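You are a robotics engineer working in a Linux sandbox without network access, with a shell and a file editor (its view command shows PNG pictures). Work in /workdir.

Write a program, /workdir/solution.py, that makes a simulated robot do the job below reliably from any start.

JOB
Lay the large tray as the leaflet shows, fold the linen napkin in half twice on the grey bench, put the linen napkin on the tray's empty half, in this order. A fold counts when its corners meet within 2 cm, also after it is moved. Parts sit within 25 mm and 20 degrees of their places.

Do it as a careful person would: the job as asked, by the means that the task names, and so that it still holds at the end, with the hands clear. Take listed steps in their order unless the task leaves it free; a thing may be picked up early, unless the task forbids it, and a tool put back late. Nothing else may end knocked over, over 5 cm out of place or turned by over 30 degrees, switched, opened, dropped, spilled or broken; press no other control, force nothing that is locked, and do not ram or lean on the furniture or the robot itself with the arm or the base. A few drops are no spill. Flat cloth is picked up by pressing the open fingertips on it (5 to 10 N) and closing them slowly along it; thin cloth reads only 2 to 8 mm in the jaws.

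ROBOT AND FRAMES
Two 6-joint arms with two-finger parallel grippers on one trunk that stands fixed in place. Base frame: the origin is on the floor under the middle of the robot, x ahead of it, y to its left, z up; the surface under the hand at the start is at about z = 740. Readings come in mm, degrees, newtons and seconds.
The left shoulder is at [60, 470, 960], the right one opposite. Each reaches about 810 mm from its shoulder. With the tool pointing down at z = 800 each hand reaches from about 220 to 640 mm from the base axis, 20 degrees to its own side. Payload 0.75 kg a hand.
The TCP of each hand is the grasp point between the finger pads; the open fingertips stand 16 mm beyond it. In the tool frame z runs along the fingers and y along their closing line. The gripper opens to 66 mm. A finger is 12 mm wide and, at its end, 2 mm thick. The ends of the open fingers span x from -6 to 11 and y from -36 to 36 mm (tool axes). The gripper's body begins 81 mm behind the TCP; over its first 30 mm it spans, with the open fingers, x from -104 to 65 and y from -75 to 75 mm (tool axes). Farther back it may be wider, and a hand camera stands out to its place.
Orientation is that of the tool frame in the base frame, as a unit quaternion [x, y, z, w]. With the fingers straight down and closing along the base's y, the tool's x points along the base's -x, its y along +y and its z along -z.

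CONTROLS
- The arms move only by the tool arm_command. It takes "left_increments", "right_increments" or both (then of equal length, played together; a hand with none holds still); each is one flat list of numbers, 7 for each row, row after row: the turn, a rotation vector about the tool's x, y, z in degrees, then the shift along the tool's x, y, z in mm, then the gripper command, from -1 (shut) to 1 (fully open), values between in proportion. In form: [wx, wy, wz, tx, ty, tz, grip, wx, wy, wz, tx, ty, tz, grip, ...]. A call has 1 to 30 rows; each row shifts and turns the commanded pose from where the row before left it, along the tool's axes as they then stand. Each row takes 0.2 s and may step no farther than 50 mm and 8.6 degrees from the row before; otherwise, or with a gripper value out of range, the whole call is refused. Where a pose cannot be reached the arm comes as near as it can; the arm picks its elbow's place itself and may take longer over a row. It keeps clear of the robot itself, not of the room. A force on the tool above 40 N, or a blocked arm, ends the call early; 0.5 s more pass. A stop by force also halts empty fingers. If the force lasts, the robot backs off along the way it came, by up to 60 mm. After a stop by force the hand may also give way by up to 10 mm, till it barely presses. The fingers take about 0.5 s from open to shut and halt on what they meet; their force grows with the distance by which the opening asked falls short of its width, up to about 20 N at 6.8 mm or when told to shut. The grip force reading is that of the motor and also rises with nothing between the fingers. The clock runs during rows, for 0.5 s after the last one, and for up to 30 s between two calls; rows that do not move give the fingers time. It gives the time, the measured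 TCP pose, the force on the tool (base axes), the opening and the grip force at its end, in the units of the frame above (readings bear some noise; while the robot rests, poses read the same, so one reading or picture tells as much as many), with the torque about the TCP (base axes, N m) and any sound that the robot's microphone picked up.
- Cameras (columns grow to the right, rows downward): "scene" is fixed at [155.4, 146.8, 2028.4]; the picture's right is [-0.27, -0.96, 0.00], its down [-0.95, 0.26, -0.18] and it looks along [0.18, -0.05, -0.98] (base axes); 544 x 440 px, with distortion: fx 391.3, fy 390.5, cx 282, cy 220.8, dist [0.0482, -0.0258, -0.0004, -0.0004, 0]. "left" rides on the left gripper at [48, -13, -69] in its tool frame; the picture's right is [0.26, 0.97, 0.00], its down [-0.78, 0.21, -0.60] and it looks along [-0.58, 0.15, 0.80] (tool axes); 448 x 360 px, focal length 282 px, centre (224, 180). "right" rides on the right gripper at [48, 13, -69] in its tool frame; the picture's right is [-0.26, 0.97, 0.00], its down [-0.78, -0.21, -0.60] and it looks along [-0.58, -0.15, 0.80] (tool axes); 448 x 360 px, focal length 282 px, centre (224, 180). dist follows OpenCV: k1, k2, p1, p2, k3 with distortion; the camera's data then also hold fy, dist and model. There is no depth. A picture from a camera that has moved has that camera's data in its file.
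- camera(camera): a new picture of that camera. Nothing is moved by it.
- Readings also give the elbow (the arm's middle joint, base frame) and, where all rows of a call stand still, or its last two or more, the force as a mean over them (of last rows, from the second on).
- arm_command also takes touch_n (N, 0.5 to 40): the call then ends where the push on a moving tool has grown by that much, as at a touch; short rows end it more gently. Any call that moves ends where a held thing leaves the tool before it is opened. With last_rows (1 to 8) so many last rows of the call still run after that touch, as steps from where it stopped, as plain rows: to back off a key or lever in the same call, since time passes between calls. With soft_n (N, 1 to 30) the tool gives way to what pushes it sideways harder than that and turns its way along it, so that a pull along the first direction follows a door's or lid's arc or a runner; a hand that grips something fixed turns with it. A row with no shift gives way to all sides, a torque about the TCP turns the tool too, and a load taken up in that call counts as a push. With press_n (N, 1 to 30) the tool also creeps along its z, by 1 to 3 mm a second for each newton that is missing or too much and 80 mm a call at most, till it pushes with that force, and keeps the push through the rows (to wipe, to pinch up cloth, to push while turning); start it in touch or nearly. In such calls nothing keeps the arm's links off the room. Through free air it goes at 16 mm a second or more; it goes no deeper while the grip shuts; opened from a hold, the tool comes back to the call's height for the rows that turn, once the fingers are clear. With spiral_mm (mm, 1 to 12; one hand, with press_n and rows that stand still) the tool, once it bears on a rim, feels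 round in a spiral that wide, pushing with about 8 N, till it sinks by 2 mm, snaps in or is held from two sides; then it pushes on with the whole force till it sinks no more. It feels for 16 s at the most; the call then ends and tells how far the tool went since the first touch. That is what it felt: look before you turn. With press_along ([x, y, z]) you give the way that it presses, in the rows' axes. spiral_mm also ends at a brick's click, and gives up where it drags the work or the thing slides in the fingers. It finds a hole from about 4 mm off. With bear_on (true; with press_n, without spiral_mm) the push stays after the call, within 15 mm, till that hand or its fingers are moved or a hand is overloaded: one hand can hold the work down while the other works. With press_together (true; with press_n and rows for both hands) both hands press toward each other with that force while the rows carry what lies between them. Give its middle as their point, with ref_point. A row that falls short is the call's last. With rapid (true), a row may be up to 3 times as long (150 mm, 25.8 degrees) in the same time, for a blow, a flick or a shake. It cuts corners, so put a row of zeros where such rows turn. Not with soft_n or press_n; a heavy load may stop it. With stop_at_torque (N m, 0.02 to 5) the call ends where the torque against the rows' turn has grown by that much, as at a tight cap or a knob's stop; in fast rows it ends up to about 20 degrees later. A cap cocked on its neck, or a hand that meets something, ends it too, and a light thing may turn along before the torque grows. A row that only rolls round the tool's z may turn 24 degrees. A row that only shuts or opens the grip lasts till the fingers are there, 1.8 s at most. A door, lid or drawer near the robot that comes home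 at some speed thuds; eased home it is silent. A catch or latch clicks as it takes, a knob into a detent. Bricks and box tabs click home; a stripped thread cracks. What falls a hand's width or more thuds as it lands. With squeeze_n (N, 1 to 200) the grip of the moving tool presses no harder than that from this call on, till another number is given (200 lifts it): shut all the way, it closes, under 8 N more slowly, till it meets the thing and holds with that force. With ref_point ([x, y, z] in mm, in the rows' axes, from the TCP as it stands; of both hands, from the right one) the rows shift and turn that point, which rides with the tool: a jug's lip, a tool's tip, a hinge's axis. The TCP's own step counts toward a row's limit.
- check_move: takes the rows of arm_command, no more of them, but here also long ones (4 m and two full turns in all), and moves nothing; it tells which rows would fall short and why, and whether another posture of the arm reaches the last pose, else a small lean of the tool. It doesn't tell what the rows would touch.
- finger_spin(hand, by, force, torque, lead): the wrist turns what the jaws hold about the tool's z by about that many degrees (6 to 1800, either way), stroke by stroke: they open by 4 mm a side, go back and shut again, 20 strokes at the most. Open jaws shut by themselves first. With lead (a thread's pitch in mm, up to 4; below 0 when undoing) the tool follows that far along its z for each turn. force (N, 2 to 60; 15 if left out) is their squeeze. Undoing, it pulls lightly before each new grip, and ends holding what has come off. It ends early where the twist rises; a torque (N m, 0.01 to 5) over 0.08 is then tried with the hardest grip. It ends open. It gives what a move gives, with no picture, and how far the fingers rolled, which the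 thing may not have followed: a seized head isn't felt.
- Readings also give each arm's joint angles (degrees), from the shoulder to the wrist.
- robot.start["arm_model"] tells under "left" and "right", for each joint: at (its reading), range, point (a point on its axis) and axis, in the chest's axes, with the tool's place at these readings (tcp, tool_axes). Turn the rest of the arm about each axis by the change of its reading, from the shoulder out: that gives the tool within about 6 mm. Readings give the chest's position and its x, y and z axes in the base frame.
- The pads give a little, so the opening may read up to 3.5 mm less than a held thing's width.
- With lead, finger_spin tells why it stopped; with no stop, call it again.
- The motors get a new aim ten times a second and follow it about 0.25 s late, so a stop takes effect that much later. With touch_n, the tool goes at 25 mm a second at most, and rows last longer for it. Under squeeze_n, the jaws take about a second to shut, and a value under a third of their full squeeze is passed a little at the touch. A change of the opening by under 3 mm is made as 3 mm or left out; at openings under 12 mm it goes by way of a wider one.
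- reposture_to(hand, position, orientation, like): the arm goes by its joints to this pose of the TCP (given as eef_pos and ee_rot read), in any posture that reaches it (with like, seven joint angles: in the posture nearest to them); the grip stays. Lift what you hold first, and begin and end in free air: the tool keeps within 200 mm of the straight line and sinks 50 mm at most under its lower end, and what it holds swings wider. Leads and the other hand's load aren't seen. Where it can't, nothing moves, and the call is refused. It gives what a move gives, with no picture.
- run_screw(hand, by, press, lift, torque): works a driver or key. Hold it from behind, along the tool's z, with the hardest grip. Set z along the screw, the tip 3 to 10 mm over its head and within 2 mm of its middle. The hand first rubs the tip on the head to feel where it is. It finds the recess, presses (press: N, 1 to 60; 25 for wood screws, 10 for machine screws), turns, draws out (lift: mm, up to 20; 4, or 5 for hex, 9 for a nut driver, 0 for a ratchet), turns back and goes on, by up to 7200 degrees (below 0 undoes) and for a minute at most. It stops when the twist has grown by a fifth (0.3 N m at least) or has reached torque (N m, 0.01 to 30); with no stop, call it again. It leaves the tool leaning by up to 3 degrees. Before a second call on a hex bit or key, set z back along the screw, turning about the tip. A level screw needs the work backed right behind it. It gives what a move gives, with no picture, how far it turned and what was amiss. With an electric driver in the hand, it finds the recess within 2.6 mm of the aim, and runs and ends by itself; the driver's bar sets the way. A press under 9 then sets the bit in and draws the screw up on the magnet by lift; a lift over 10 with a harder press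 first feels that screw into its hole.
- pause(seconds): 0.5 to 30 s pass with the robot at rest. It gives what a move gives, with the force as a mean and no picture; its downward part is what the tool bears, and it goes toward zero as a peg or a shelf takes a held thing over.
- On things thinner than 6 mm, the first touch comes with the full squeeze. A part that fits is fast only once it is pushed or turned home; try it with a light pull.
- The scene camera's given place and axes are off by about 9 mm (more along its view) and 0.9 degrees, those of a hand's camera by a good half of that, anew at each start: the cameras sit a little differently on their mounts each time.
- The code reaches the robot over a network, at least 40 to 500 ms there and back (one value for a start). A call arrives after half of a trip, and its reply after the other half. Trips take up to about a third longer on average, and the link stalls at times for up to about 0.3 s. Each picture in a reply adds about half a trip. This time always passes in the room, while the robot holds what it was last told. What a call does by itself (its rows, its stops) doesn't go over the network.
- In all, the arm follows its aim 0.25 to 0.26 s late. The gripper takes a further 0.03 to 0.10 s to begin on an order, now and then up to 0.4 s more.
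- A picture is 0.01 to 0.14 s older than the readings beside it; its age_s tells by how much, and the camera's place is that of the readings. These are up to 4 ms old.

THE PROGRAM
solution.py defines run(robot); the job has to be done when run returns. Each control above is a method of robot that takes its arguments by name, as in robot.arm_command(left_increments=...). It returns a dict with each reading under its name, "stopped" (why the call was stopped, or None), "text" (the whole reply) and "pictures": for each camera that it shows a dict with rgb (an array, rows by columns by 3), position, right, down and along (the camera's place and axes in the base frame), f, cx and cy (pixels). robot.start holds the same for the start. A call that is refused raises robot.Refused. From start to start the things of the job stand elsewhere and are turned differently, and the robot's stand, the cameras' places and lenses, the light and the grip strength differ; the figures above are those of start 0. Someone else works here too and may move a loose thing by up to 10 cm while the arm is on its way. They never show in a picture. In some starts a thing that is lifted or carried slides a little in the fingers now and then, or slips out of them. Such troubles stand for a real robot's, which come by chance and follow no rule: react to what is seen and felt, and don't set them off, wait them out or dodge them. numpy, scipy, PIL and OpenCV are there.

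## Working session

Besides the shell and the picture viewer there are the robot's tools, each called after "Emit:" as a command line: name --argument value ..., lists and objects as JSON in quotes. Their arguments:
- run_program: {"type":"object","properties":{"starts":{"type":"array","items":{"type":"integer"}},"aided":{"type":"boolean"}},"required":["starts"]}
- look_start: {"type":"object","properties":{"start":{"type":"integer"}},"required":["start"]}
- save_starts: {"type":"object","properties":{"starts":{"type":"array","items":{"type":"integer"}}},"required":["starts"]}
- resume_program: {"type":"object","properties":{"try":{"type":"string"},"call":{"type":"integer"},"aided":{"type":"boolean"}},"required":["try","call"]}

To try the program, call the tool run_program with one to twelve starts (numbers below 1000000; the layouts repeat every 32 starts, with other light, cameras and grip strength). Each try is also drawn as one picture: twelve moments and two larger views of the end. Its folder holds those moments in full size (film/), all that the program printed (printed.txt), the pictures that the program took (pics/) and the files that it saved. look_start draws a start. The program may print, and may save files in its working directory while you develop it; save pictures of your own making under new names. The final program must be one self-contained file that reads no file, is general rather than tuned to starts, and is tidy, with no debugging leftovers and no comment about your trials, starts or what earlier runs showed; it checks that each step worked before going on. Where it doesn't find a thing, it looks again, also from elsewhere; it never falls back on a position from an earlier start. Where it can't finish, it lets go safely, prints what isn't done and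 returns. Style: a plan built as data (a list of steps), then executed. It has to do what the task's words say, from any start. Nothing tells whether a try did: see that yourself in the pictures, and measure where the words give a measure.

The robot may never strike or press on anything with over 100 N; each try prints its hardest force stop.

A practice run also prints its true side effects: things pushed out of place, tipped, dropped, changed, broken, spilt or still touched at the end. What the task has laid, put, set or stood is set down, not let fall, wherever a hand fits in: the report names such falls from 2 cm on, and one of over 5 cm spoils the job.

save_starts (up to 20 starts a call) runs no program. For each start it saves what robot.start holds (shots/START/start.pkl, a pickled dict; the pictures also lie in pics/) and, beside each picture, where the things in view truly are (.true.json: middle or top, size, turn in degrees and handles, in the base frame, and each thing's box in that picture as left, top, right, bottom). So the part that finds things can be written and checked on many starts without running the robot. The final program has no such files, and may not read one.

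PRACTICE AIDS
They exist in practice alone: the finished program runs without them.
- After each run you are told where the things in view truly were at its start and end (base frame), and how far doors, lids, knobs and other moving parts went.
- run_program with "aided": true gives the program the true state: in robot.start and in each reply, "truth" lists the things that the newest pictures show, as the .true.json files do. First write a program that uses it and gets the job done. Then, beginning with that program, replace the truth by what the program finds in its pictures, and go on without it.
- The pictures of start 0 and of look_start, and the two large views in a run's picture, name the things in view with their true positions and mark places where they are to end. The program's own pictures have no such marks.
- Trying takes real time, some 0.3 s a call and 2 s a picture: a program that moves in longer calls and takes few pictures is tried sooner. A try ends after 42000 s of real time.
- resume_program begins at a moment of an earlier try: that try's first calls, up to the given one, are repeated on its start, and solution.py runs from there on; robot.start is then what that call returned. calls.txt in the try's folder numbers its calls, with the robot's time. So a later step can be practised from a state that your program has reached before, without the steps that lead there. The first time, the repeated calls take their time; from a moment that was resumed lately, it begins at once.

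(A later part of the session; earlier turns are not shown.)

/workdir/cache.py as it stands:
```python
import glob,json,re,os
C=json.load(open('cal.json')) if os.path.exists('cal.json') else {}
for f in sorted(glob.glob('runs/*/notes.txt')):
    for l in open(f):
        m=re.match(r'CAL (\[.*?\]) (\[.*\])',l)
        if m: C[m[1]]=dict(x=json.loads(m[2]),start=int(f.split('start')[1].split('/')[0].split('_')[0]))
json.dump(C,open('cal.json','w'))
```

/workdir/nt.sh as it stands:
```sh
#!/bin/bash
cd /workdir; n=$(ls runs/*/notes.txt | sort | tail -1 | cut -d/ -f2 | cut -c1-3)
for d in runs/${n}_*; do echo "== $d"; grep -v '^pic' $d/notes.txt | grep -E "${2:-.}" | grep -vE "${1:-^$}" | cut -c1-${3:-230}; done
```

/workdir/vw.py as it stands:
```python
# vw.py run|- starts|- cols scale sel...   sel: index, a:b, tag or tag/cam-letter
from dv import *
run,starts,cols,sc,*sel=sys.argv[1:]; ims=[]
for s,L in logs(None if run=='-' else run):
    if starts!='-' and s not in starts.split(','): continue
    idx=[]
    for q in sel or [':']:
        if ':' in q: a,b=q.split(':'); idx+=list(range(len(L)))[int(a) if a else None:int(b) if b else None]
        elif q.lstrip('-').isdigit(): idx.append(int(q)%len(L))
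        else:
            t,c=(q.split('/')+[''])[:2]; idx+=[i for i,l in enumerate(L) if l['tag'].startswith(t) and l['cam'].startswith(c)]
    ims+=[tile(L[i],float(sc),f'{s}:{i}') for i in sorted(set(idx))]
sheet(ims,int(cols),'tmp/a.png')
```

Emit:
run_program --starts '[1,33,65,97,129,161]' --aided true

```text
start 1: the program ran to its end; ended at 48 s after 26 calls; force stops 0; side effects: none; picture: runs/010_start1/film.png
truly, at the start (base frame, mm): green saucer middle [337.0, 254.0, 751.0], turned -117.0 degrees; green cup middle [594.0, 213.0, 771.0], turned 32.0 degrees; sugar sachet middle [635.0, -357.0, 781.0], turned -95.0 degrees; linen napkin middle [450.0, -50.0, 740.0], its own corners [[305.0, 85.0, 740.0], [315.0, -195.0, 740.0], [595.0, -185.0, 740.0], [585.0, 95.0, 740.0]], 100% lying open; grey bench top [610.0, -150.0, 740.0], turned -90.0 degrees; tray's empty half top [440.0, -332.0, 748.0], turned -90.0 degrees; microwave timer dial middle [600.0, 827.0, 1007.0], turned to 0.0 degrees (shut 0.0, open 300.0); microwave power dial middle [600.0, 827.0, 1104.0], turned to 180.0 degrees (shut 0.0, open 180.0); large wooden tray middle [440.0, -415.0, 748.0], turned -90.0 degrees; sugar holder middle [635.0, -357.0, 752.0], turned -95.0 degrees; leaflet middle [806.0, -377.0, 873.0], turned -96.0 degrees
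truly, at the end (base frame, mm): green saucer middle [337.0, 254.0, 751.0], turned -117.0 degrees; green cup middle [594.0, 213.0, 771.0], turned 32.0 degrees; sugar sachet middle [635.0, -357.0, 781.0], turned -95.0 degrees; linen napkin middle [384.0, -38.0, 743.0], its own corners [[301.0, 95.0, 740.0], [326.0, -183.0, 740.0], [378.0, -160.0, 757.0], [388.0, 66.0, 747.0]], 49% lying open; grey bench top [610.0, -150.0, 740.0], turned -90.0 degrees; tray's empty half top [440.0, -332.0, 748.0], turned -90.0 degrees; large wooden tray middle [440.0, -415.0, 748.0], turned -90.0 degrees
truly, parts that move: microwave timer dial turns from 0 (shut) to 300 (open) degrees: 0 at the start, 0 to 0 on the way, 0 at the end; microwave power dial turns from 0 (shut) to 180 (open) degrees: 180 at the start, 180 to 180 on the way, 180 at the end

start 33: the program ran to its end; ended at 42 s after 26 calls; force stops 0; side effects: none; picture: runs/010_start33/film.png
truly, at the start (base frame, mm): green saucer middle [337.0, 254.0, 751.0], turned -117.0 degrees; green cup middle [594.0, 213.0, 771.0], turned 32.0 degrees; sugar sachet middle [635.0, -357.0, 781.0], turned -95.0 degrees; linen napkin middle [450.0, -50.0, 740.0], its own corners [[305.0, 85.0, 740.0], [315.0, -195.0, 740.0], [595.0, -185.0, 740.0], [585.0, 95.0, 740.0]], 100% lying open; grey bench top [610.0, -150.0, 740.0], turned -90.0 degrees; tray's empty half top [440.0, -332.0, 748.0], turned -90.0 degrees; large wooden tray middle [440.0, -415.0, 748.0], turned -90.0 degrees; sugar holder middle [635.0, -357.0, 752.0], turned -95.0 degrees; leaflet middle [806.0, -377.0, 873.0], turned -96.0 degrees
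truly, at the end (base frame, mm): green saucer middle [337.0, 254.0, 751.0], turned -117.0 degrees; green cup middle [594.0, 213.0, 771.0], turned 32.0 degrees; sugar sachet middle [635.0, -357.0, 781.0], turned -95.0 degrees; linen napkin middle [386.0, -56.0, 742.0], its own corners [[302.0, 79.0, 740.0], [320.0, -200.0, 740.0], [375.0, -177.0, 757.0], [376.0, 65.0, 749.0]], 52% lying open; grey bench top [610.0, -150.0, 740.0], turned -90.0 degrees; tray's empty half top [440.0, -332.0, 748.0], turned -90.0 degrees; large wooden tray middle [440.0, -415.0, 748.0], turned -90.0 degrees

start 65: the program ran to its end; ended at 45 s after 26 calls; force stops 0; side effects: none; picture: runs/010_start65/film.png
truly, at the start (base frame, mm): green saucer middle [337.0, 254.0, 751.0], turned -117.0 degrees; green cup middle [594.0, 213.0, 771.0], turned 32.0 degrees; sugar sachet middle [635.0, -357.0, 781.0], turned -95.0 degrees; linen napkin middle [450.0, -50.0, 740.0], its own corners [[305.0, 85.0, 740.0], [315.0, -195.0, 740.0], [595.0, -185.0, 740.0], [585.0, 95.0, 740.0]], 100% lying open; grey bench top [610.0, -150.0, 740.0], turned -90.0 degrees; tray's empty half top [440.0, -332.0, 748.0], turned -90.0 degrees; large wooden tray middle [440.0, -415.0, 748.0], turned -90.0 degrees; sugar holder middle [635.0, -357.0, 752.0], turned -95.0 degrees
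truly, at the end (base frame, mm): green saucer middle [337.0, 254.0, 751.0], turned -117.0 degrees; green cup middle [594.0, 213.0, 771.0], turned 32.0 degrees; sugar sachet middle [635.0, -357.0, 781.0], turned -95.0 degrees; linen napkin middle [391.0, -59.0, 743.0], its own corners [[312.0, 76.0, 740.0], [339.0, -203.0, 740.0], [374.0, -176.0, 744.0], [374.0, 52.0, 762.0]], 48% lying open; grey bench top [610.0, -150.0, 740.0], turned -90.0 degrees; tray's empty half top [440.0, -332.0, 748.0], turned -90.0 degrees; large wooden tray middle [440.0, -415.0, 748.0], turned -90.0 degrees

start 97: the program ran to its end; ended at 42 s after 26 calls; force stops 0; side effects: none; picture: runs/010_start97/film.png
truly, at the start (base frame, mm): green saucer middle [337.0, 254.0, 751.0], turned -117.0 degrees; green cup middle [594.0, 213.0, 771.0], turned 32.0 degrees; sugar sachet middle [635.0, -357.0, 781.0], turned -95.0 degrees; linen napkin middle [450.0, -50.0, 740.0], its own corners [[305.0, 85.0, 740.0], [315.0, -195.0, 740.0], [595.0, -185.0, 740.0], [585.0, 95.0, 740.0]], 100% lying open; grey bench top [610.0, -150.0, 740.0], turned -90.0 degrees; tray's empty half top [440.0, -332.0, 748.0], turned -90.0 degrees
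truly, at the end (base frame, mm): green saucer middle [337.0, 254.0, 751.0], turned -117.0 degrees; green cup middle [594.0, 208.0, 771.0], turned 26.0 degrees; sugar sachet middle [635.0, -357.0, 781.0], turned -95.0 degrees; linen napkin middle [405.0, -83.0, 743.0], its own corners [[349.0, 93.0, 740.0], [237.0, -164.0, 740.0], [364.0, -194.0, 748.0], [560.0, -47.0, 740.0]], 75% lying open; grey bench top [610.0, -150.0, 740.0], turned -90.0 degrees; tray's empty half top [440.0, -332.0, 748.0], turned -90.0 degrees; large wooden tray middle [440.0, -415.0, 748.0], turned -90.0 degrees

start 129: the program ran to its end; ended at 54 s after 26 calls; force stops 0; side effects: none; picture: runs/010_start129/film.png
truly, at the start (base frame, mm): green saucer middle [337.0, 254.0, 751.0], turned -117.0 degrees; green cup middle [594.0, 213.0, 771.0], turned 32.0 degrees; sugar sachet middle [635.0, -357.0, 781.0], turned -95.0 degrees; linen napkin middle [450.0, -50.0, 740.0], its own corners [[305.0, 85.0, 740.0], [315.0, -195.0, 740.0], [595.0, -185.0, 740.0], [585.0, 95.0, 740.0]], 100% lying open; grey bench top [610.0, -150.0, 740.0], turned -90.0 degrees; tray's empty half top [440.0, -332.0, 748.0], turned -90.0 degrees; large wooden tray middle [440.0, -415.0, 748.0], turned -90.0 degrees; sugar holder middle [635.0, -357.0, 752.0], turned -95.0 degrees
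truly, at the end (base frame, mm): green saucer middle [337.0, 254.0, 751.0], turned -117.0 degrees; green cup middle [594.0, 213.0, 771.0], turned 32.0 degrees; sugar sachet middle [635.0, -357.0, 781.0], turned -95.0 degrees; linen napkin middle [394.0, -17.0, 743.0], its own corners [[225.0, 47.0, 740.0], [375.0, -190.0, 740.0], [509.0, -101.0, 743.0], [333.0, 53.0, 751.0]], 67% lying open; grey bench top [610.0, -150.0, 740.0], turned -90.0 degrees; tray's empty half top [440.0, -332.0, 748.0], turned -90.0 degrees; large wooden tray middle [440.0, -415.0, 748.0], turned -90.0 degrees

start 161: the program ran to its end; ended at 48 s after 26 calls; force stops 0; side effects: none; picture: runs/010_start161/film.png
truly, at the start (base frame, mm): green saucer middle [337.0, 254.0, 751.0], turned -117.0 degrees; green cup middle [594.0, 213.0, 771.0], turned 32.0 degrees; sugar sachet middle [635.0, -357.0, 781.0], turned -95.0 degrees; linen napkin middle [450.0, -50.0, 740.0], its own corners [[305.0, 85.0, 740.0], [315.0, -195.0, 740.0], [595.0, -185.0, 740.0], [585.0, 95.0, 740.0]], 100% lying open; grey bench top [610.0, -150.0, 740.0], turned -90.0 degrees; tray's empty half top [440.0, -332.0, 748.0], turned -90.0 degrees; large wooden tray middle [440.0, -415.0, 748.0], turned -90.0 degrees; sugar holder middle [635.0, -357.0, 752.0], turned -95.0 degrees
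truly, at the end (base frame, mm): green saucer middle [337.0, 254.0, 751.0], turned -117.0 degrees; green cup middle [594.0, 213.0, 771.0], turned 32.0 degrees; sugar sachet middle [635.0, -357.0, 781.0], turned -95.0 degrees; linen napkin middle [400.0, -19.0, 743.0], its own corners [[226.0, 43.0, 740.0], [372.0, -196.0, 740.0], [533.0, -90.0, 744.0], [356.0, 66.0, 753.0]], 72% lying open; grey bench top [610.0, -150.0, 740.0], turned -90.0 degrees; tray's empty half top [440.0, -332.0, 748.0], turned -90.0 degrees; large wooden tray middle [440.0, -415.0, 748.0], turned -90.0 degrees
```

```bash
cd /workdir; ./nt.sh '^fold 0.[179]|^above|^press|  napkin  ' . 170; python3 vw.py - - 6 0.65 press/r shut fold end
```

```text
== runs/010_start1
variant 0 left pitch 18
variant 0 right pitch 6
shut left [ 2.7 -4.2  0.3] [-0.4 -1.  -0.2] [-5.1  3.3  9.8] 1.7
shut right [ 0.5  3.8 -0.1] [-0.  -0.6 -0.1] [-5.6 -2.2  9.5] 1.4
  napkin pinched [[341, 87, 740], [349, -193, 740], [583, -173, 740], [575, 82, 741]] 756.0 0.85
fold 0.5 [(array([1. , 1.8, 0.4]), 1.7), (array([ 2.2, -1.5,  1.7]), 1.4)]
fold 1 [(array([ 0.2, -0.8,  1.9]), 1.7), (array([ 0.6, -0.8,  0.9]), 1.4)]
  napkin end [[301, 95, 740], [326, -183, 740], [378, -160, 757], [388, 66, 747]] 758.0 0.49
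RESULT [ 87. -29.   7.] [52. 23. 17.]
== runs/010_start129
variant 4 left pitch 24
variant 4 right pitch 6
shut left [ 5.2 -3.1  0.2] [ 1.  -1.5 -0.7] [-8.9  7.8  9.6] 1.5
shut right [ 6.7  7.6 -1.2] [-1.1 -2.1 -0.5] [-2.7 -1.3  9.1] 0.0
  napkin pinched [[320, 79, 740], [351, -199, 740], [625, -168, 740], [583, 83, 740]] 754.0 0.99
fold 0.5 [(array([ 1.9, -0.5,  2. ]), 1.5), (array([2.2, 1.1, 3. ]), 0.0)]
fold 1 [(array([-0.7, -0.4, -0.2]), 1.5), (array([-1.1,  1.6,  1.2]), 0.0)]
  napkin end [[225, 47, 740], [375, -190, 740], [509, -101, 743], [333, 53, 751]] 764.0 0.67
RESULT [108.   6.  11.] [134.  89.   3.]
== runs/010_start161
variant 5 left pitch 18
variant 5 right pitch 6
shut left [ 3.7 -7.3 -0.7] [-0.  -1.7  0.3] [-7.9  5.3  9.5] 0.4
shut right [ 3.6  4.4 -1.2] [-0.  -1.4  0.2] [ 0.8  0.6 10.3] 1.3
  napkin pinched [[324, 84, 740], [334, -196, 740], [589, -170, 740], [581, 82, 740]] 751.0 0.96
fold 0.5 [(array([ 1.8, -2. ,  2.2]), 0.2), (array([1.3, 0.8, 3.2]), 0.9)]
fold 1 [(array([ 0.8, -1.3,  5.1]), 0.2), (array([0.4, 0.3, 0.9]), 0.9)]
  napkin end [[226, 43, 740], [372, -196, 740], [533, -90, 744], [356, 66, 753]] 763.0 0.72
RESULT [130.  23.  13.] [161. 106.   4.]
== runs/010_start33
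variant 1 left pitch 18
variant 1 right pitch 6
shut left [ 4.2 -4.   0.5] [-0.2 -1.4  0.2] [-13.3   9.4  10. ] 1.6
shut right [ 4.9  6.  -1.3] [ 0.1 -1.9 -0.2] [-3.6 -1.4  9.6] 1.4
  napkin pinched [[335, 82, 740], [350, -198, 740], [588, -171, 740], [579, 81, 740]] 756.0 0.88
fold 0.5 [(array([1.7, 1.8, 0.2]), 1.6), (array([ 0.7, -2.3,  1.8]), 1.4)]
fold 1 [(array([ 0.4,  0.4, -0.8]), 1.6), (array([-1.2, -0.4, -1. ]), 1.3)]
  napkin end [[302, 79, 740], [320, -200, 740], [375, -177, 757], [376, 65, 749]] 757.0 0.52
RESULT [ 74. -14.   9.] [55. 23. 17.]
== runs/010_start65
variant 2 left pitch 18
variant 2 right pitch 6
shut left [ 3.  -9.5 -1. ] [ 0.1 -1.9  0.5] [-6.   3.7  9.6] 1.7
shut right [ 1.8  6.5 -0.8] [-0.1 -1.3 -0.4] [-2.6  0.6 10. ] 1.5
  napkin pinched [[347, 81, 740], [363, -198, 740], [593, -163, 744], [576, 77, 740]] 754.0 0.85
fold 0.5 [(array([2.9, 1.7, 0.2]), 1.7), (array([ 2.2, -0.9,  2.6]), 1.5)]
fold 1 [(array([ 1.3, -1. ,  6.1]), 1.7), (array([ 0.9, -0.2,  2.2]), 1.5)]
  napkin end [[312, 76, 740], [339, -203, 740], [374, -176, 744], [374, 52, 762]] 767.0 0.48
RESULT [ 62. -24.  22.] [35. 27.  4.]
== runs/010_start97
variant 3 left pitch 24
variant 3 right pitch 6
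shut left [ 5.5 -4.7 -1. ] [-1.  -1.4  0.7] [-8.6  4.8  9.1] 0.0
shut right [ 3.3  3.1 -0.9] [ 0.9 -0.6 -0. ] [ 9.1  4.8 11. ] 1.2
  napkin pinched [[323, 82, 740], [337, -198, 740], [581, -181, 740], [601, 92, 740]] 754.0 0.99
fold 0.5 [(array([-0.4, -1.5,  3.7]), 0.0), (array([-0.5,  0.9,  2.8]), 1.2)]
fold 1 [(array([-0.8,  0.2,  0.5]), 0.0), (array([-0.3, -0.5,  1.8]), 1.2)]
  napkin end [[349, 93, 740], [237, -164, 740], [364, -194, 748], [560, -47, 740]] 768.0 0.75
RESULT [ 211. -140.    0.] [127. -30.   8.]
```

View /workdir/tmp/a.png

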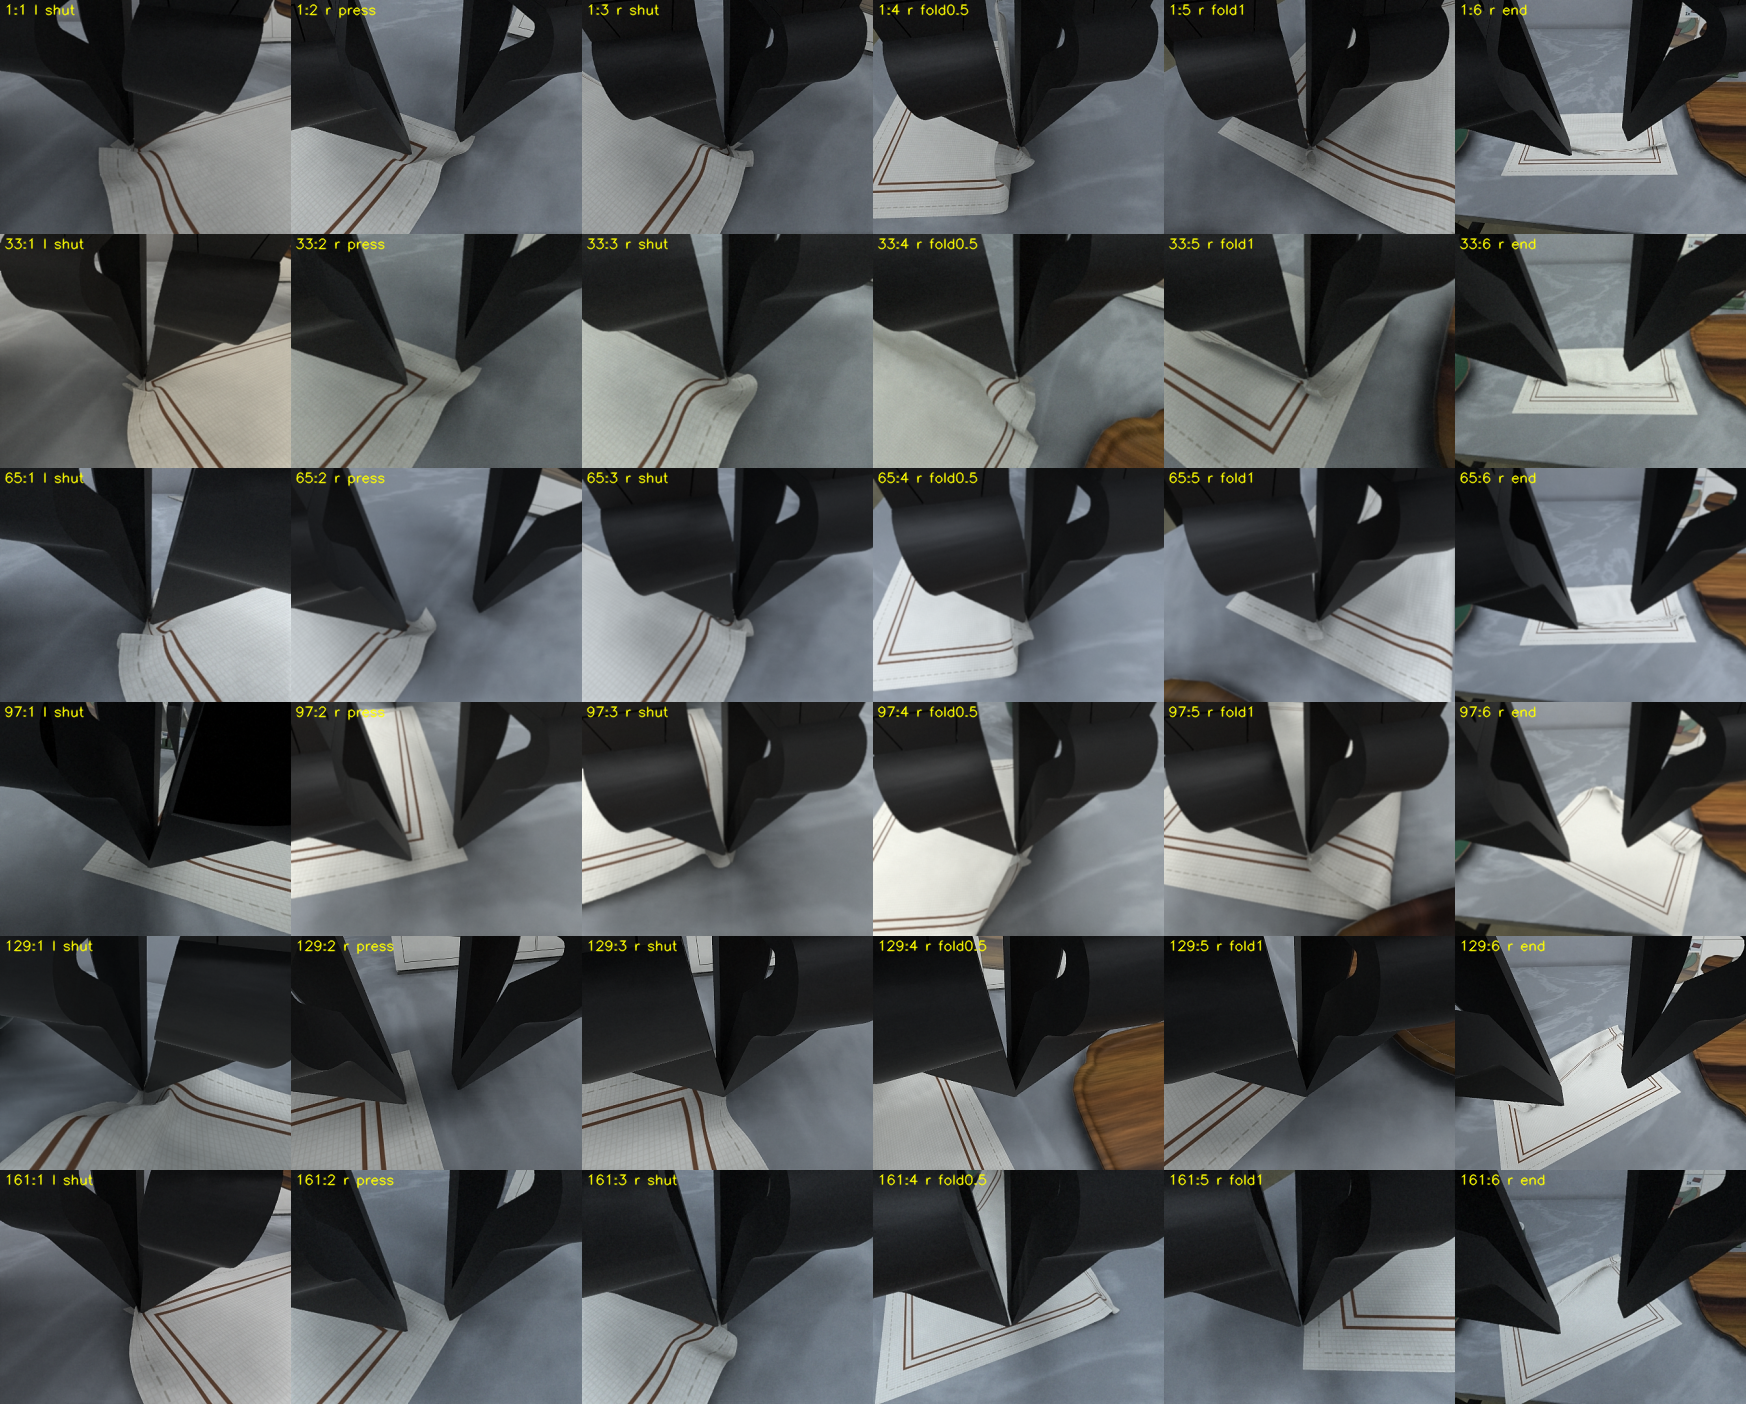

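```bash
cd /workdir && ls -la . src && cat mk.sh nt.sh && cat src/a_base.py
```

```text
.:
total 136
drwxr-xr-x  8 agent agent  4096 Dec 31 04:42 .
drwxr-xr-x 22 root  root   4096 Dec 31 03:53 ..
-rw-r--r--  1 agent agent  2209 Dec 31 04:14 an1.py
-rw-r--r--  1 agent agent  1821 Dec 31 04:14 an2.py
-rw-r--r--  1 agent agent   540 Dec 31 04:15 an3.py
-rw-r--r--  1 agent agent   926 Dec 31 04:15 an4.py
-rw-r--r--  1 agent agent   349 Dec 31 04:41 cache.py
-rw-r--r--  1 agent agent  1814 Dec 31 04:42 cal.json
-rw-r--r--  1 agent agent  1925 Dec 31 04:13 cam.py
-rw-r--r--  1 agent agent  1603 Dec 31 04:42 dv.py
-rw-r--r--  1 agent agent  3335 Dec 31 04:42 exp.py
-rw-r--r--  1 agent agent  1170 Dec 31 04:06 lib0.py
-rw-r--r--  1 agent agent  6171 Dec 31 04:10 lib1.py
-rwxr-xr-x  1 agent agent   263 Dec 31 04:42 mk.sh
-rwxr-xr-x  1 agent agent   228 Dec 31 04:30 nt.sh
drwxr-xr-x  2 agent agent  4096 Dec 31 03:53 pics
drwxr-xr-x 25 agent agent  4096 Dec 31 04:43 runs
-rw-r--r--  1 agent agent   608 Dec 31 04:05 sheet.py
drwxr-xr-x 30 agent agent  4096 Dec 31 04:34 shots
-rw-r--r--  1 agent agent 27087 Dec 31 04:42 solution.py
drwxr-xr-x  2 agent agent  4096 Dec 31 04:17 src
drwxr-xr-x  3 agent agent  4096 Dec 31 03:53 start0
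-rw-r--r--  1 agent agent   426 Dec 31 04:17 t1.py
-rw-r--r--  1 agent agent   986 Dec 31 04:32 t2.py
drwxr-xr-x  2 agent agent  4096 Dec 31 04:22 tmp
-rw-r--r--  1 agent agent   702 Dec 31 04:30 vw.py

src:
total 40
drwxr-xr-x 2 agent agent  4096 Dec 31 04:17 .
drwxr-xr-x 8 agent agent  4096 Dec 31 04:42 ..
-rw-r--r-- 1 agent agent 12690 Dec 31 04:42 a_base.py
-rw-r--r-- 1 agent agent  4428 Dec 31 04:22 b_see.py
-rw-r--r-- 1 agent agent  2675 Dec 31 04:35 c_cal.py
-rw-r--r-- 1 agent agent  2152 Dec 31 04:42 y_dev.py
#!/bin/bash
cd /workdir; python3 cache.py; cat src/[a-x]_*.py src/y_dev.py ${1:-exp.py} > solution.py; python3 -c "
import ast,json
s=open('solution.py').read().replace('__CAL__',repr(json.load(open('cal.json')))); ast.parse(s); open('solution.py','w').write(s)"
#!/bin/bash
cd /workdir; n=$(ls runs/*/notes.txt | sort | tail -1 | cut -d/ -f2 | cut -c1-3)
for d in runs/${n}_*; do echo "== $d"; grep -v '^pic' $d/notes.txt | grep -E "${2:-.}" | grep -vE "${1:-^$}" | cut -c1-${3:-230}; done
import copy

import cv2
import numpy as np
from scipy import ndimage
from scipy.optimize import least_squares
from scipy.spatial.transform import Rotation

X, Y, Z = np.eye(3)
BENCH_Z = 740.0
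NAPKIN_SIDE = 280.0
TIP = 16.0
FRICTION = np.array([0.15, 0.9, 0.42, 0.15, 0.2, 0.12])


class Trouble(Exception):
    """A step cannot go on as planned."""


def vec(*values):
    return np.array(values, float)


def unit(v):
    return v / np.linalg.norm(v, axis=-1, keepdims=True)


def turn(rotation_vector):
    return Rotation.from_rotvec(np.radians(rotation_vector)).as_matrix()


def turn_of(matrix):
    return np.degrees(Rotation.from_matrix(matrix).as_rotvec())


def heading(v):
    return float(np.degrees(np.arctan2(v[1], v[0])))


def polar(degrees):
    a = np.radians(degrees)
    return np.stack([np.cos(a), np.sin(a), np.zeros_like(a)], -1)


def wrap(degrees, period=360.0):
    return (degrees + period / 2) % period - period / 2


def at_height(point, z):
    return vec(point[0], point[1], z)


def gap(a, b):
    """Distance as seen from above."""
    return float(np.hypot(a[0] - b[0], a[1] - b[1]))


def tool(yaw, pitch=0.0, roll=0.0):
    """Fingers down, swung by pitch toward the heading yaw, then rolled about themselves."""
    return turn(Z * yaw) @ turn(Y * -pitch) @ np.diag([-1.0, 1.0, -1.0]) @ turn(Z * roll)


def row_count(start, end, step, swing):
    shift, spin = np.linalg.norm(end[0] - start[0]), np.linalg.norm(turn_of(start[1].T @ end[1]))
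    return int(np.ceil(max(shift / step, spin / swing, 1)))


def between(start, end, count):
    """Evenly spaced poses after the start, up to the end."""
    spin = turn_of(start[1].T @ end[1])
    return [(start[0] + (end[0] - start[0]) * t, start[1] @ turn(spin * t)) for t in np.arange(1, count + 1) / count]


class View:
    """A picture together with its camera's lens and place."""

    def __init__(self, picture):
        self.rgb = np.asarray(picture["rgb"], np.float32)
        self.origin = np.array(picture["position"], float)
        u, _, vt = np.linalg.svd(np.column_stack([picture["right"], picture["down"], picture["along"]]))
        self.axes = u @ vt
        self.lens = np.array([[picture["f"], 0, picture["cx"] - 0.5],
                              [0, picture.get("fy", picture["f"]), picture["cy"] - 0.5], [0, 0, 1.0]])
        self.distortion = np.array(picture.get("dist", np.zeros(5)), float)

    def placed(self, origin, axes):
        view = copy.copy(self)
        view.origin, view.axes = origin, axes
        return view

    def shifted(self, change):
        return self.placed(self.origin + change[:3], turn(change[3:6]) @ self.axes)

    def project(self, points):
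        q = (points - self.origin) @ self.axes
        depth = np.maximum(q[..., 2], 1.0)
        x, y = q[..., 0] / depth, q[..., 1] / depth
        k1, k2, p1, p2, k3 = self.distortion
        r = np.minimum(x * x + y * y, 1.5)
        scale = 1 + r * (k1 + r * (k2 + r * k3))
        u = x * scale + 2 * p1 * x * y + p2 * (r + 2 * x * x)
        v = y * scale + 2 * p2 * x * y + p1 * (r + 2 * y * y)
        return np.stack([u, v], -1) * self.lens.diagonal()[:2] + self.lens[:2, 2]

    def rays(self, pixels):
        pixels = np.asarray(pixels, float)
        flat = cv2.undistortPoints(pixels.reshape(-1, 1, 2), self.lens, self.distortion).reshape(pixels.shape)
        return np.concatenate([flat, np.ones(pixels.shape[:-1] + (1,))], -1) @ self.axes.T

    def onto(self, pixels, z):
        rays = self.rays(pixels)
        return self.origin + rays * ((z - self.origin[2]) / rays[..., 2:])


def sample(image, pixels):
    """The image's values at the pixels; NaN outside of it."""
    grid = np.clip(pixels, -9999, 9999).astype(np.float32).reshape(len(pixels), -1, 2)
    values = cv2.remap(np.ascontiguousarray(image, np.float32), grid, None, cv2.INTER_LINEAR, borderValue=(np.nan,) * 3)
    return values.reshape(pixels.shape[:-1] + image.shape[2:])


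class Arm:
    """One arm: its kinematics, its calibration, what it was told and what it reads."""

    def __init__(self, name, start):
        self.name = name
        self.side = 1.0 if name == "left" else -1.0
        model = start["arm_model"][name]
        points = np.array(model["point"])
        self.shoulder = points[1] + start["chest position"]
        upper = points[3] - points[1]
        self.upper = np.linalg.norm(upper)
        self.forearm = np.linalg.norm(points[5] - points[3])
        self.hand = np.linalg.norm(model["tcp"] - points[5])
        self.bend = np.degrees(np.arctan2(upper @ np.cross(model["axis"][1], Z), upper[2])) - model["at"][1]
        self.limits = np.delete(model["range"], 2, axis=0)
        self.errors, self.sag, self.lean = np.zeros(12), np.zeros(6), np.zeros(6)
        self.read(start)
        self.aim, self.grip = self.reading, 1.0
        camera = View(start["pictures"][name])
        self.mount = self.reading[1].T @ (camera.origin - self.reading[0]), self.reading[1].T @ camera.axes

    def read(self, reply):
        name = self.name
        self.reading = np.array(reply[name + "_eef_pos"], float), Rotation.from_quat(reply[name + "_ee_rot"]).as_matrix()
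        self.angles = np.delete(reply[name + "_joint angles"], 2)
        self.width = reply[name + "_width"]
        self.force = np.array(reply.get(name + "_mean force", reply[name + "_contact_force"]))

    def links(self, q):
        """Elbow, wrist, TCP and tool axes at these joint angles."""
        swing = turn(Z * -self.side * q[0])
        elbow = self.shoulder + swing @ turn(Y * (q[1] + self.bend)) @ Z * self.upper
        forearm = swing @ turn(Y * (q[1] + q[2]))
        wrist = elbow + forearm[:, 2] * self.forearm
        axes = forearm @ turn(Z * -self.side * q[3]) @ turn(Y * q[4]) @ turn(Z * -self.side * q[5])
        return elbow, wrist, wrist + axes[:, 2] * self.hand, axes

    def joints(self, position, axes):
        """Joint angles for a tool pose, or None where it is too far away."""
        wrist = position - self.hand * axes[:, 2] - self.shoulder
        span = np.linalg.norm(wrist)
        if not 60 < span < self.upper + self.forearm - 0.05:
            return None
        swing = heading(wrist)
        lean = np.degrees(np.arctan2(np.hypot(wrist[0], wrist[1]), wrist[2]))
        up = lean - np.degrees(np.arccos((self.upper ** 2 + span ** 2 - self.forearm ** 2) / (2 * self.upper * span)))
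        fore = lean + np.degrees(np.arccos((self.forearm ** 2 + span ** 2 - self.upper ** 2) / (2 * self.forearm * span)))
        m = (turn(Z * swing) @ turn(Y * fore)).T @ axes
        roll, pitch, spin = np.degrees([np.arctan2(m[1, 2], m[0, 2]), np.arccos(np.clip(m[2, 2], -1, 1)),
                                        np.arctan2(m[2, 1], -m[2, 0])])
        return vec(-self.side * swing, up - self.bend, fore - up + self.bend, -self.side * roll, pitch, -self.side * spin)

    def slack(self, position, axes):
        """Degrees left to the nearest joint limit or singular posture at this pose; below 0 out of reach."""
        q = self.joints(position, axes)
        if q is None:
            return -90.0
        q = q - self.errors[:6]
        return min((q - self.limits[:, 0]).min(), (self.limits[:, 1] - q).min(),
                   (q[2] - self.bend - 12) / 2, q[4] - 8, 120 - abs(q[3]))

    def corrected(self, pose, q, offsets):
        """The pose to which the joint offsets move a pose that is read at the angles q."""
        p0, axes0 = self.links(q)[2:]
        p1, axes1 = self.links(q + offsets)[2:]
        return pose[0] + p1 - p0, axes1 @ axes0.T @ pose[1]

    @property
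    def pose(self):
        """Where the tool really is."""
        return self.corrected(self.reading, self.angles, self.errors[:6])

    def read_joints(self):
        q = self.joints(*self.reading)
        return self.angles if q is None else q

    def aim_for(self, q):
        """The aim that brings the joints to rest at the readings q, against their sag and friction."""
        return self.links(q + self.sag + self.lean * FRICTION)[2:]

    def aims_along(self, poses):
        """The present aim, then those that take the tool through the poses."""
        aims, before = [self.aim], self.read_joints()
        for pose in poses:
            q = self.joints(*pose)
            if q is None:
                raise Trouble(f"the {self.name} hand cannot reach {np.round(pose[0])}")
            q = q - self.errors[:6]
            self.lean = np.clip(self.lean + wrap(q - before) / 0.15, -1, 1)
            aims.append(self.aim_for(q))
            before = q
        return aims

    def learn_sag(self):
        aim = self.joints(*self.aim)
        if aim is not None:
            self.sag = np.clip(wrap(aim - self.read_joints()) - self.lean * FRICTION, -4, 4)

    def calibrated(self, view, q, errors):
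        """The view of the hand's camera, put where it really was."""
        axes = view.axes @ self.mount[1].T
        position, axes = self.corrected((view.origin - axes @ self.mount[0], axes), q, errors[:6])
        view = view.placed(position + axes @ (self.mount[0] + errors[6:9]), axes @ turn(errors[9:12]) @ self.mount[1])
        view.tool = position, axes
        return view


class Rig:
    """Both arms and the cameras, driven in calibrated base coordinates."""

    def __init__(self, robot):
        self.robot = robot
        self.left, self.right = Arm("left", robot.start), Arm("right", robot.start)
        self.arms = self.left, self.right
        self.scene_error = np.zeros(6)

    def other(self, arm):
        return self.left if arm is self.right else self.right

    def send(self, rows, **options):
        """Plays rows of (position, axes, grip) as the arms' aims; returns why it stopped, if it did."""
        for first in range(0, len(next(iter(rows.values()))), 30):
            increments = {}
            for arm, poses in rows.items():
                numbers = []
                for position, axes, grip in poses[first:first + 30]:
                    numbers += [*turn_of(arm.aim[1].T @ axes), *(arm.aim[1].T @ (position - arm.aim[0])), grip]
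                    arm.aim, arm.grip = (position, axes), grip
                increments[arm.name + "_increments"] = [float(n) for n in numbers]
            self.reply = self.robot.arm_command(**increments, **options)
            for arm in self.arms:
                arm.read(self.reply)
            if self.reply["stopped"] or "press_n" in options:
                for arm in rows:
                    arm.aim = arm.aim_for(arm.read_joints())
            if self.reply["stopped"]:
                return self.reply["stopped"]
        return None

    def follow(self, paths, step=30.0, swing=6.0, rest=1, touching=False, **options):
        """Moves the arms together through their lists of (position, axes), at most step mm and swing degrees a row."""
        poses = {arm: [arm.pose] for arm in paths}
        for k in range(len(next(iter(paths.values())))):
            legs = {arm: (poses[arm][-1], path[k]) for arm, path in paths.items()}
            count = max(row_count(*leg, step, swing) for leg in legs.values())
            for arm, leg in legs.items():
                poses[arm] += between(*leg, count)
        aims = {arm: arm.aims_along(poses[arm][1:]) for arm in paths}
        rows = {arm: [] for arm in paths}
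        for k in range(1, len(next(iter(aims.values())))):
            count = max(row_count(aims[arm][k - 1], aims[arm][k], 48, 8.3) for arm in paths)
            for arm in paths:
                rows[arm] += [(*pose, arm.grip) for pose in between(aims[arm][k - 1], aims[arm][k], count)]
        stopped = self.send({arm: rows[arm] + rows[arm][-1:] * rest for arm in paths}, **options)
        if not stopped and not touching:
            for arm in paths:
                arm.learn_sag()
        return stopped

    def move(self, arm, position, axes=None, **options):
        return self.follow({arm: [(position, arm.pose[1] if axes is None else axes)]}, **options)

    def jaws(self, arms, *widths, rest=2, **options):
        """Takes the fingers through these openings in mm, one a row."""
        grips = [np.clip(width / 33.0 - 1, -1, 1) for width in (*widths, *widths[-1:] * rest)]
        return self.send({arm: [(*arm.aim, grip) for grip in grips] for arm in arms}, **options)

    def picture(self, name):
        return View(self.robot.camera(camera=name)["pictures"][name])

    def look(self, arm=None):
        """A new calibrated view from a hand's camera, or from the scene camera."""
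        if arm is None:
            return self.picture("scene").shifted(self.scene_error)
        return arm.calibrated(self.picture(arm.name), arm.angles, arm.errors)
```

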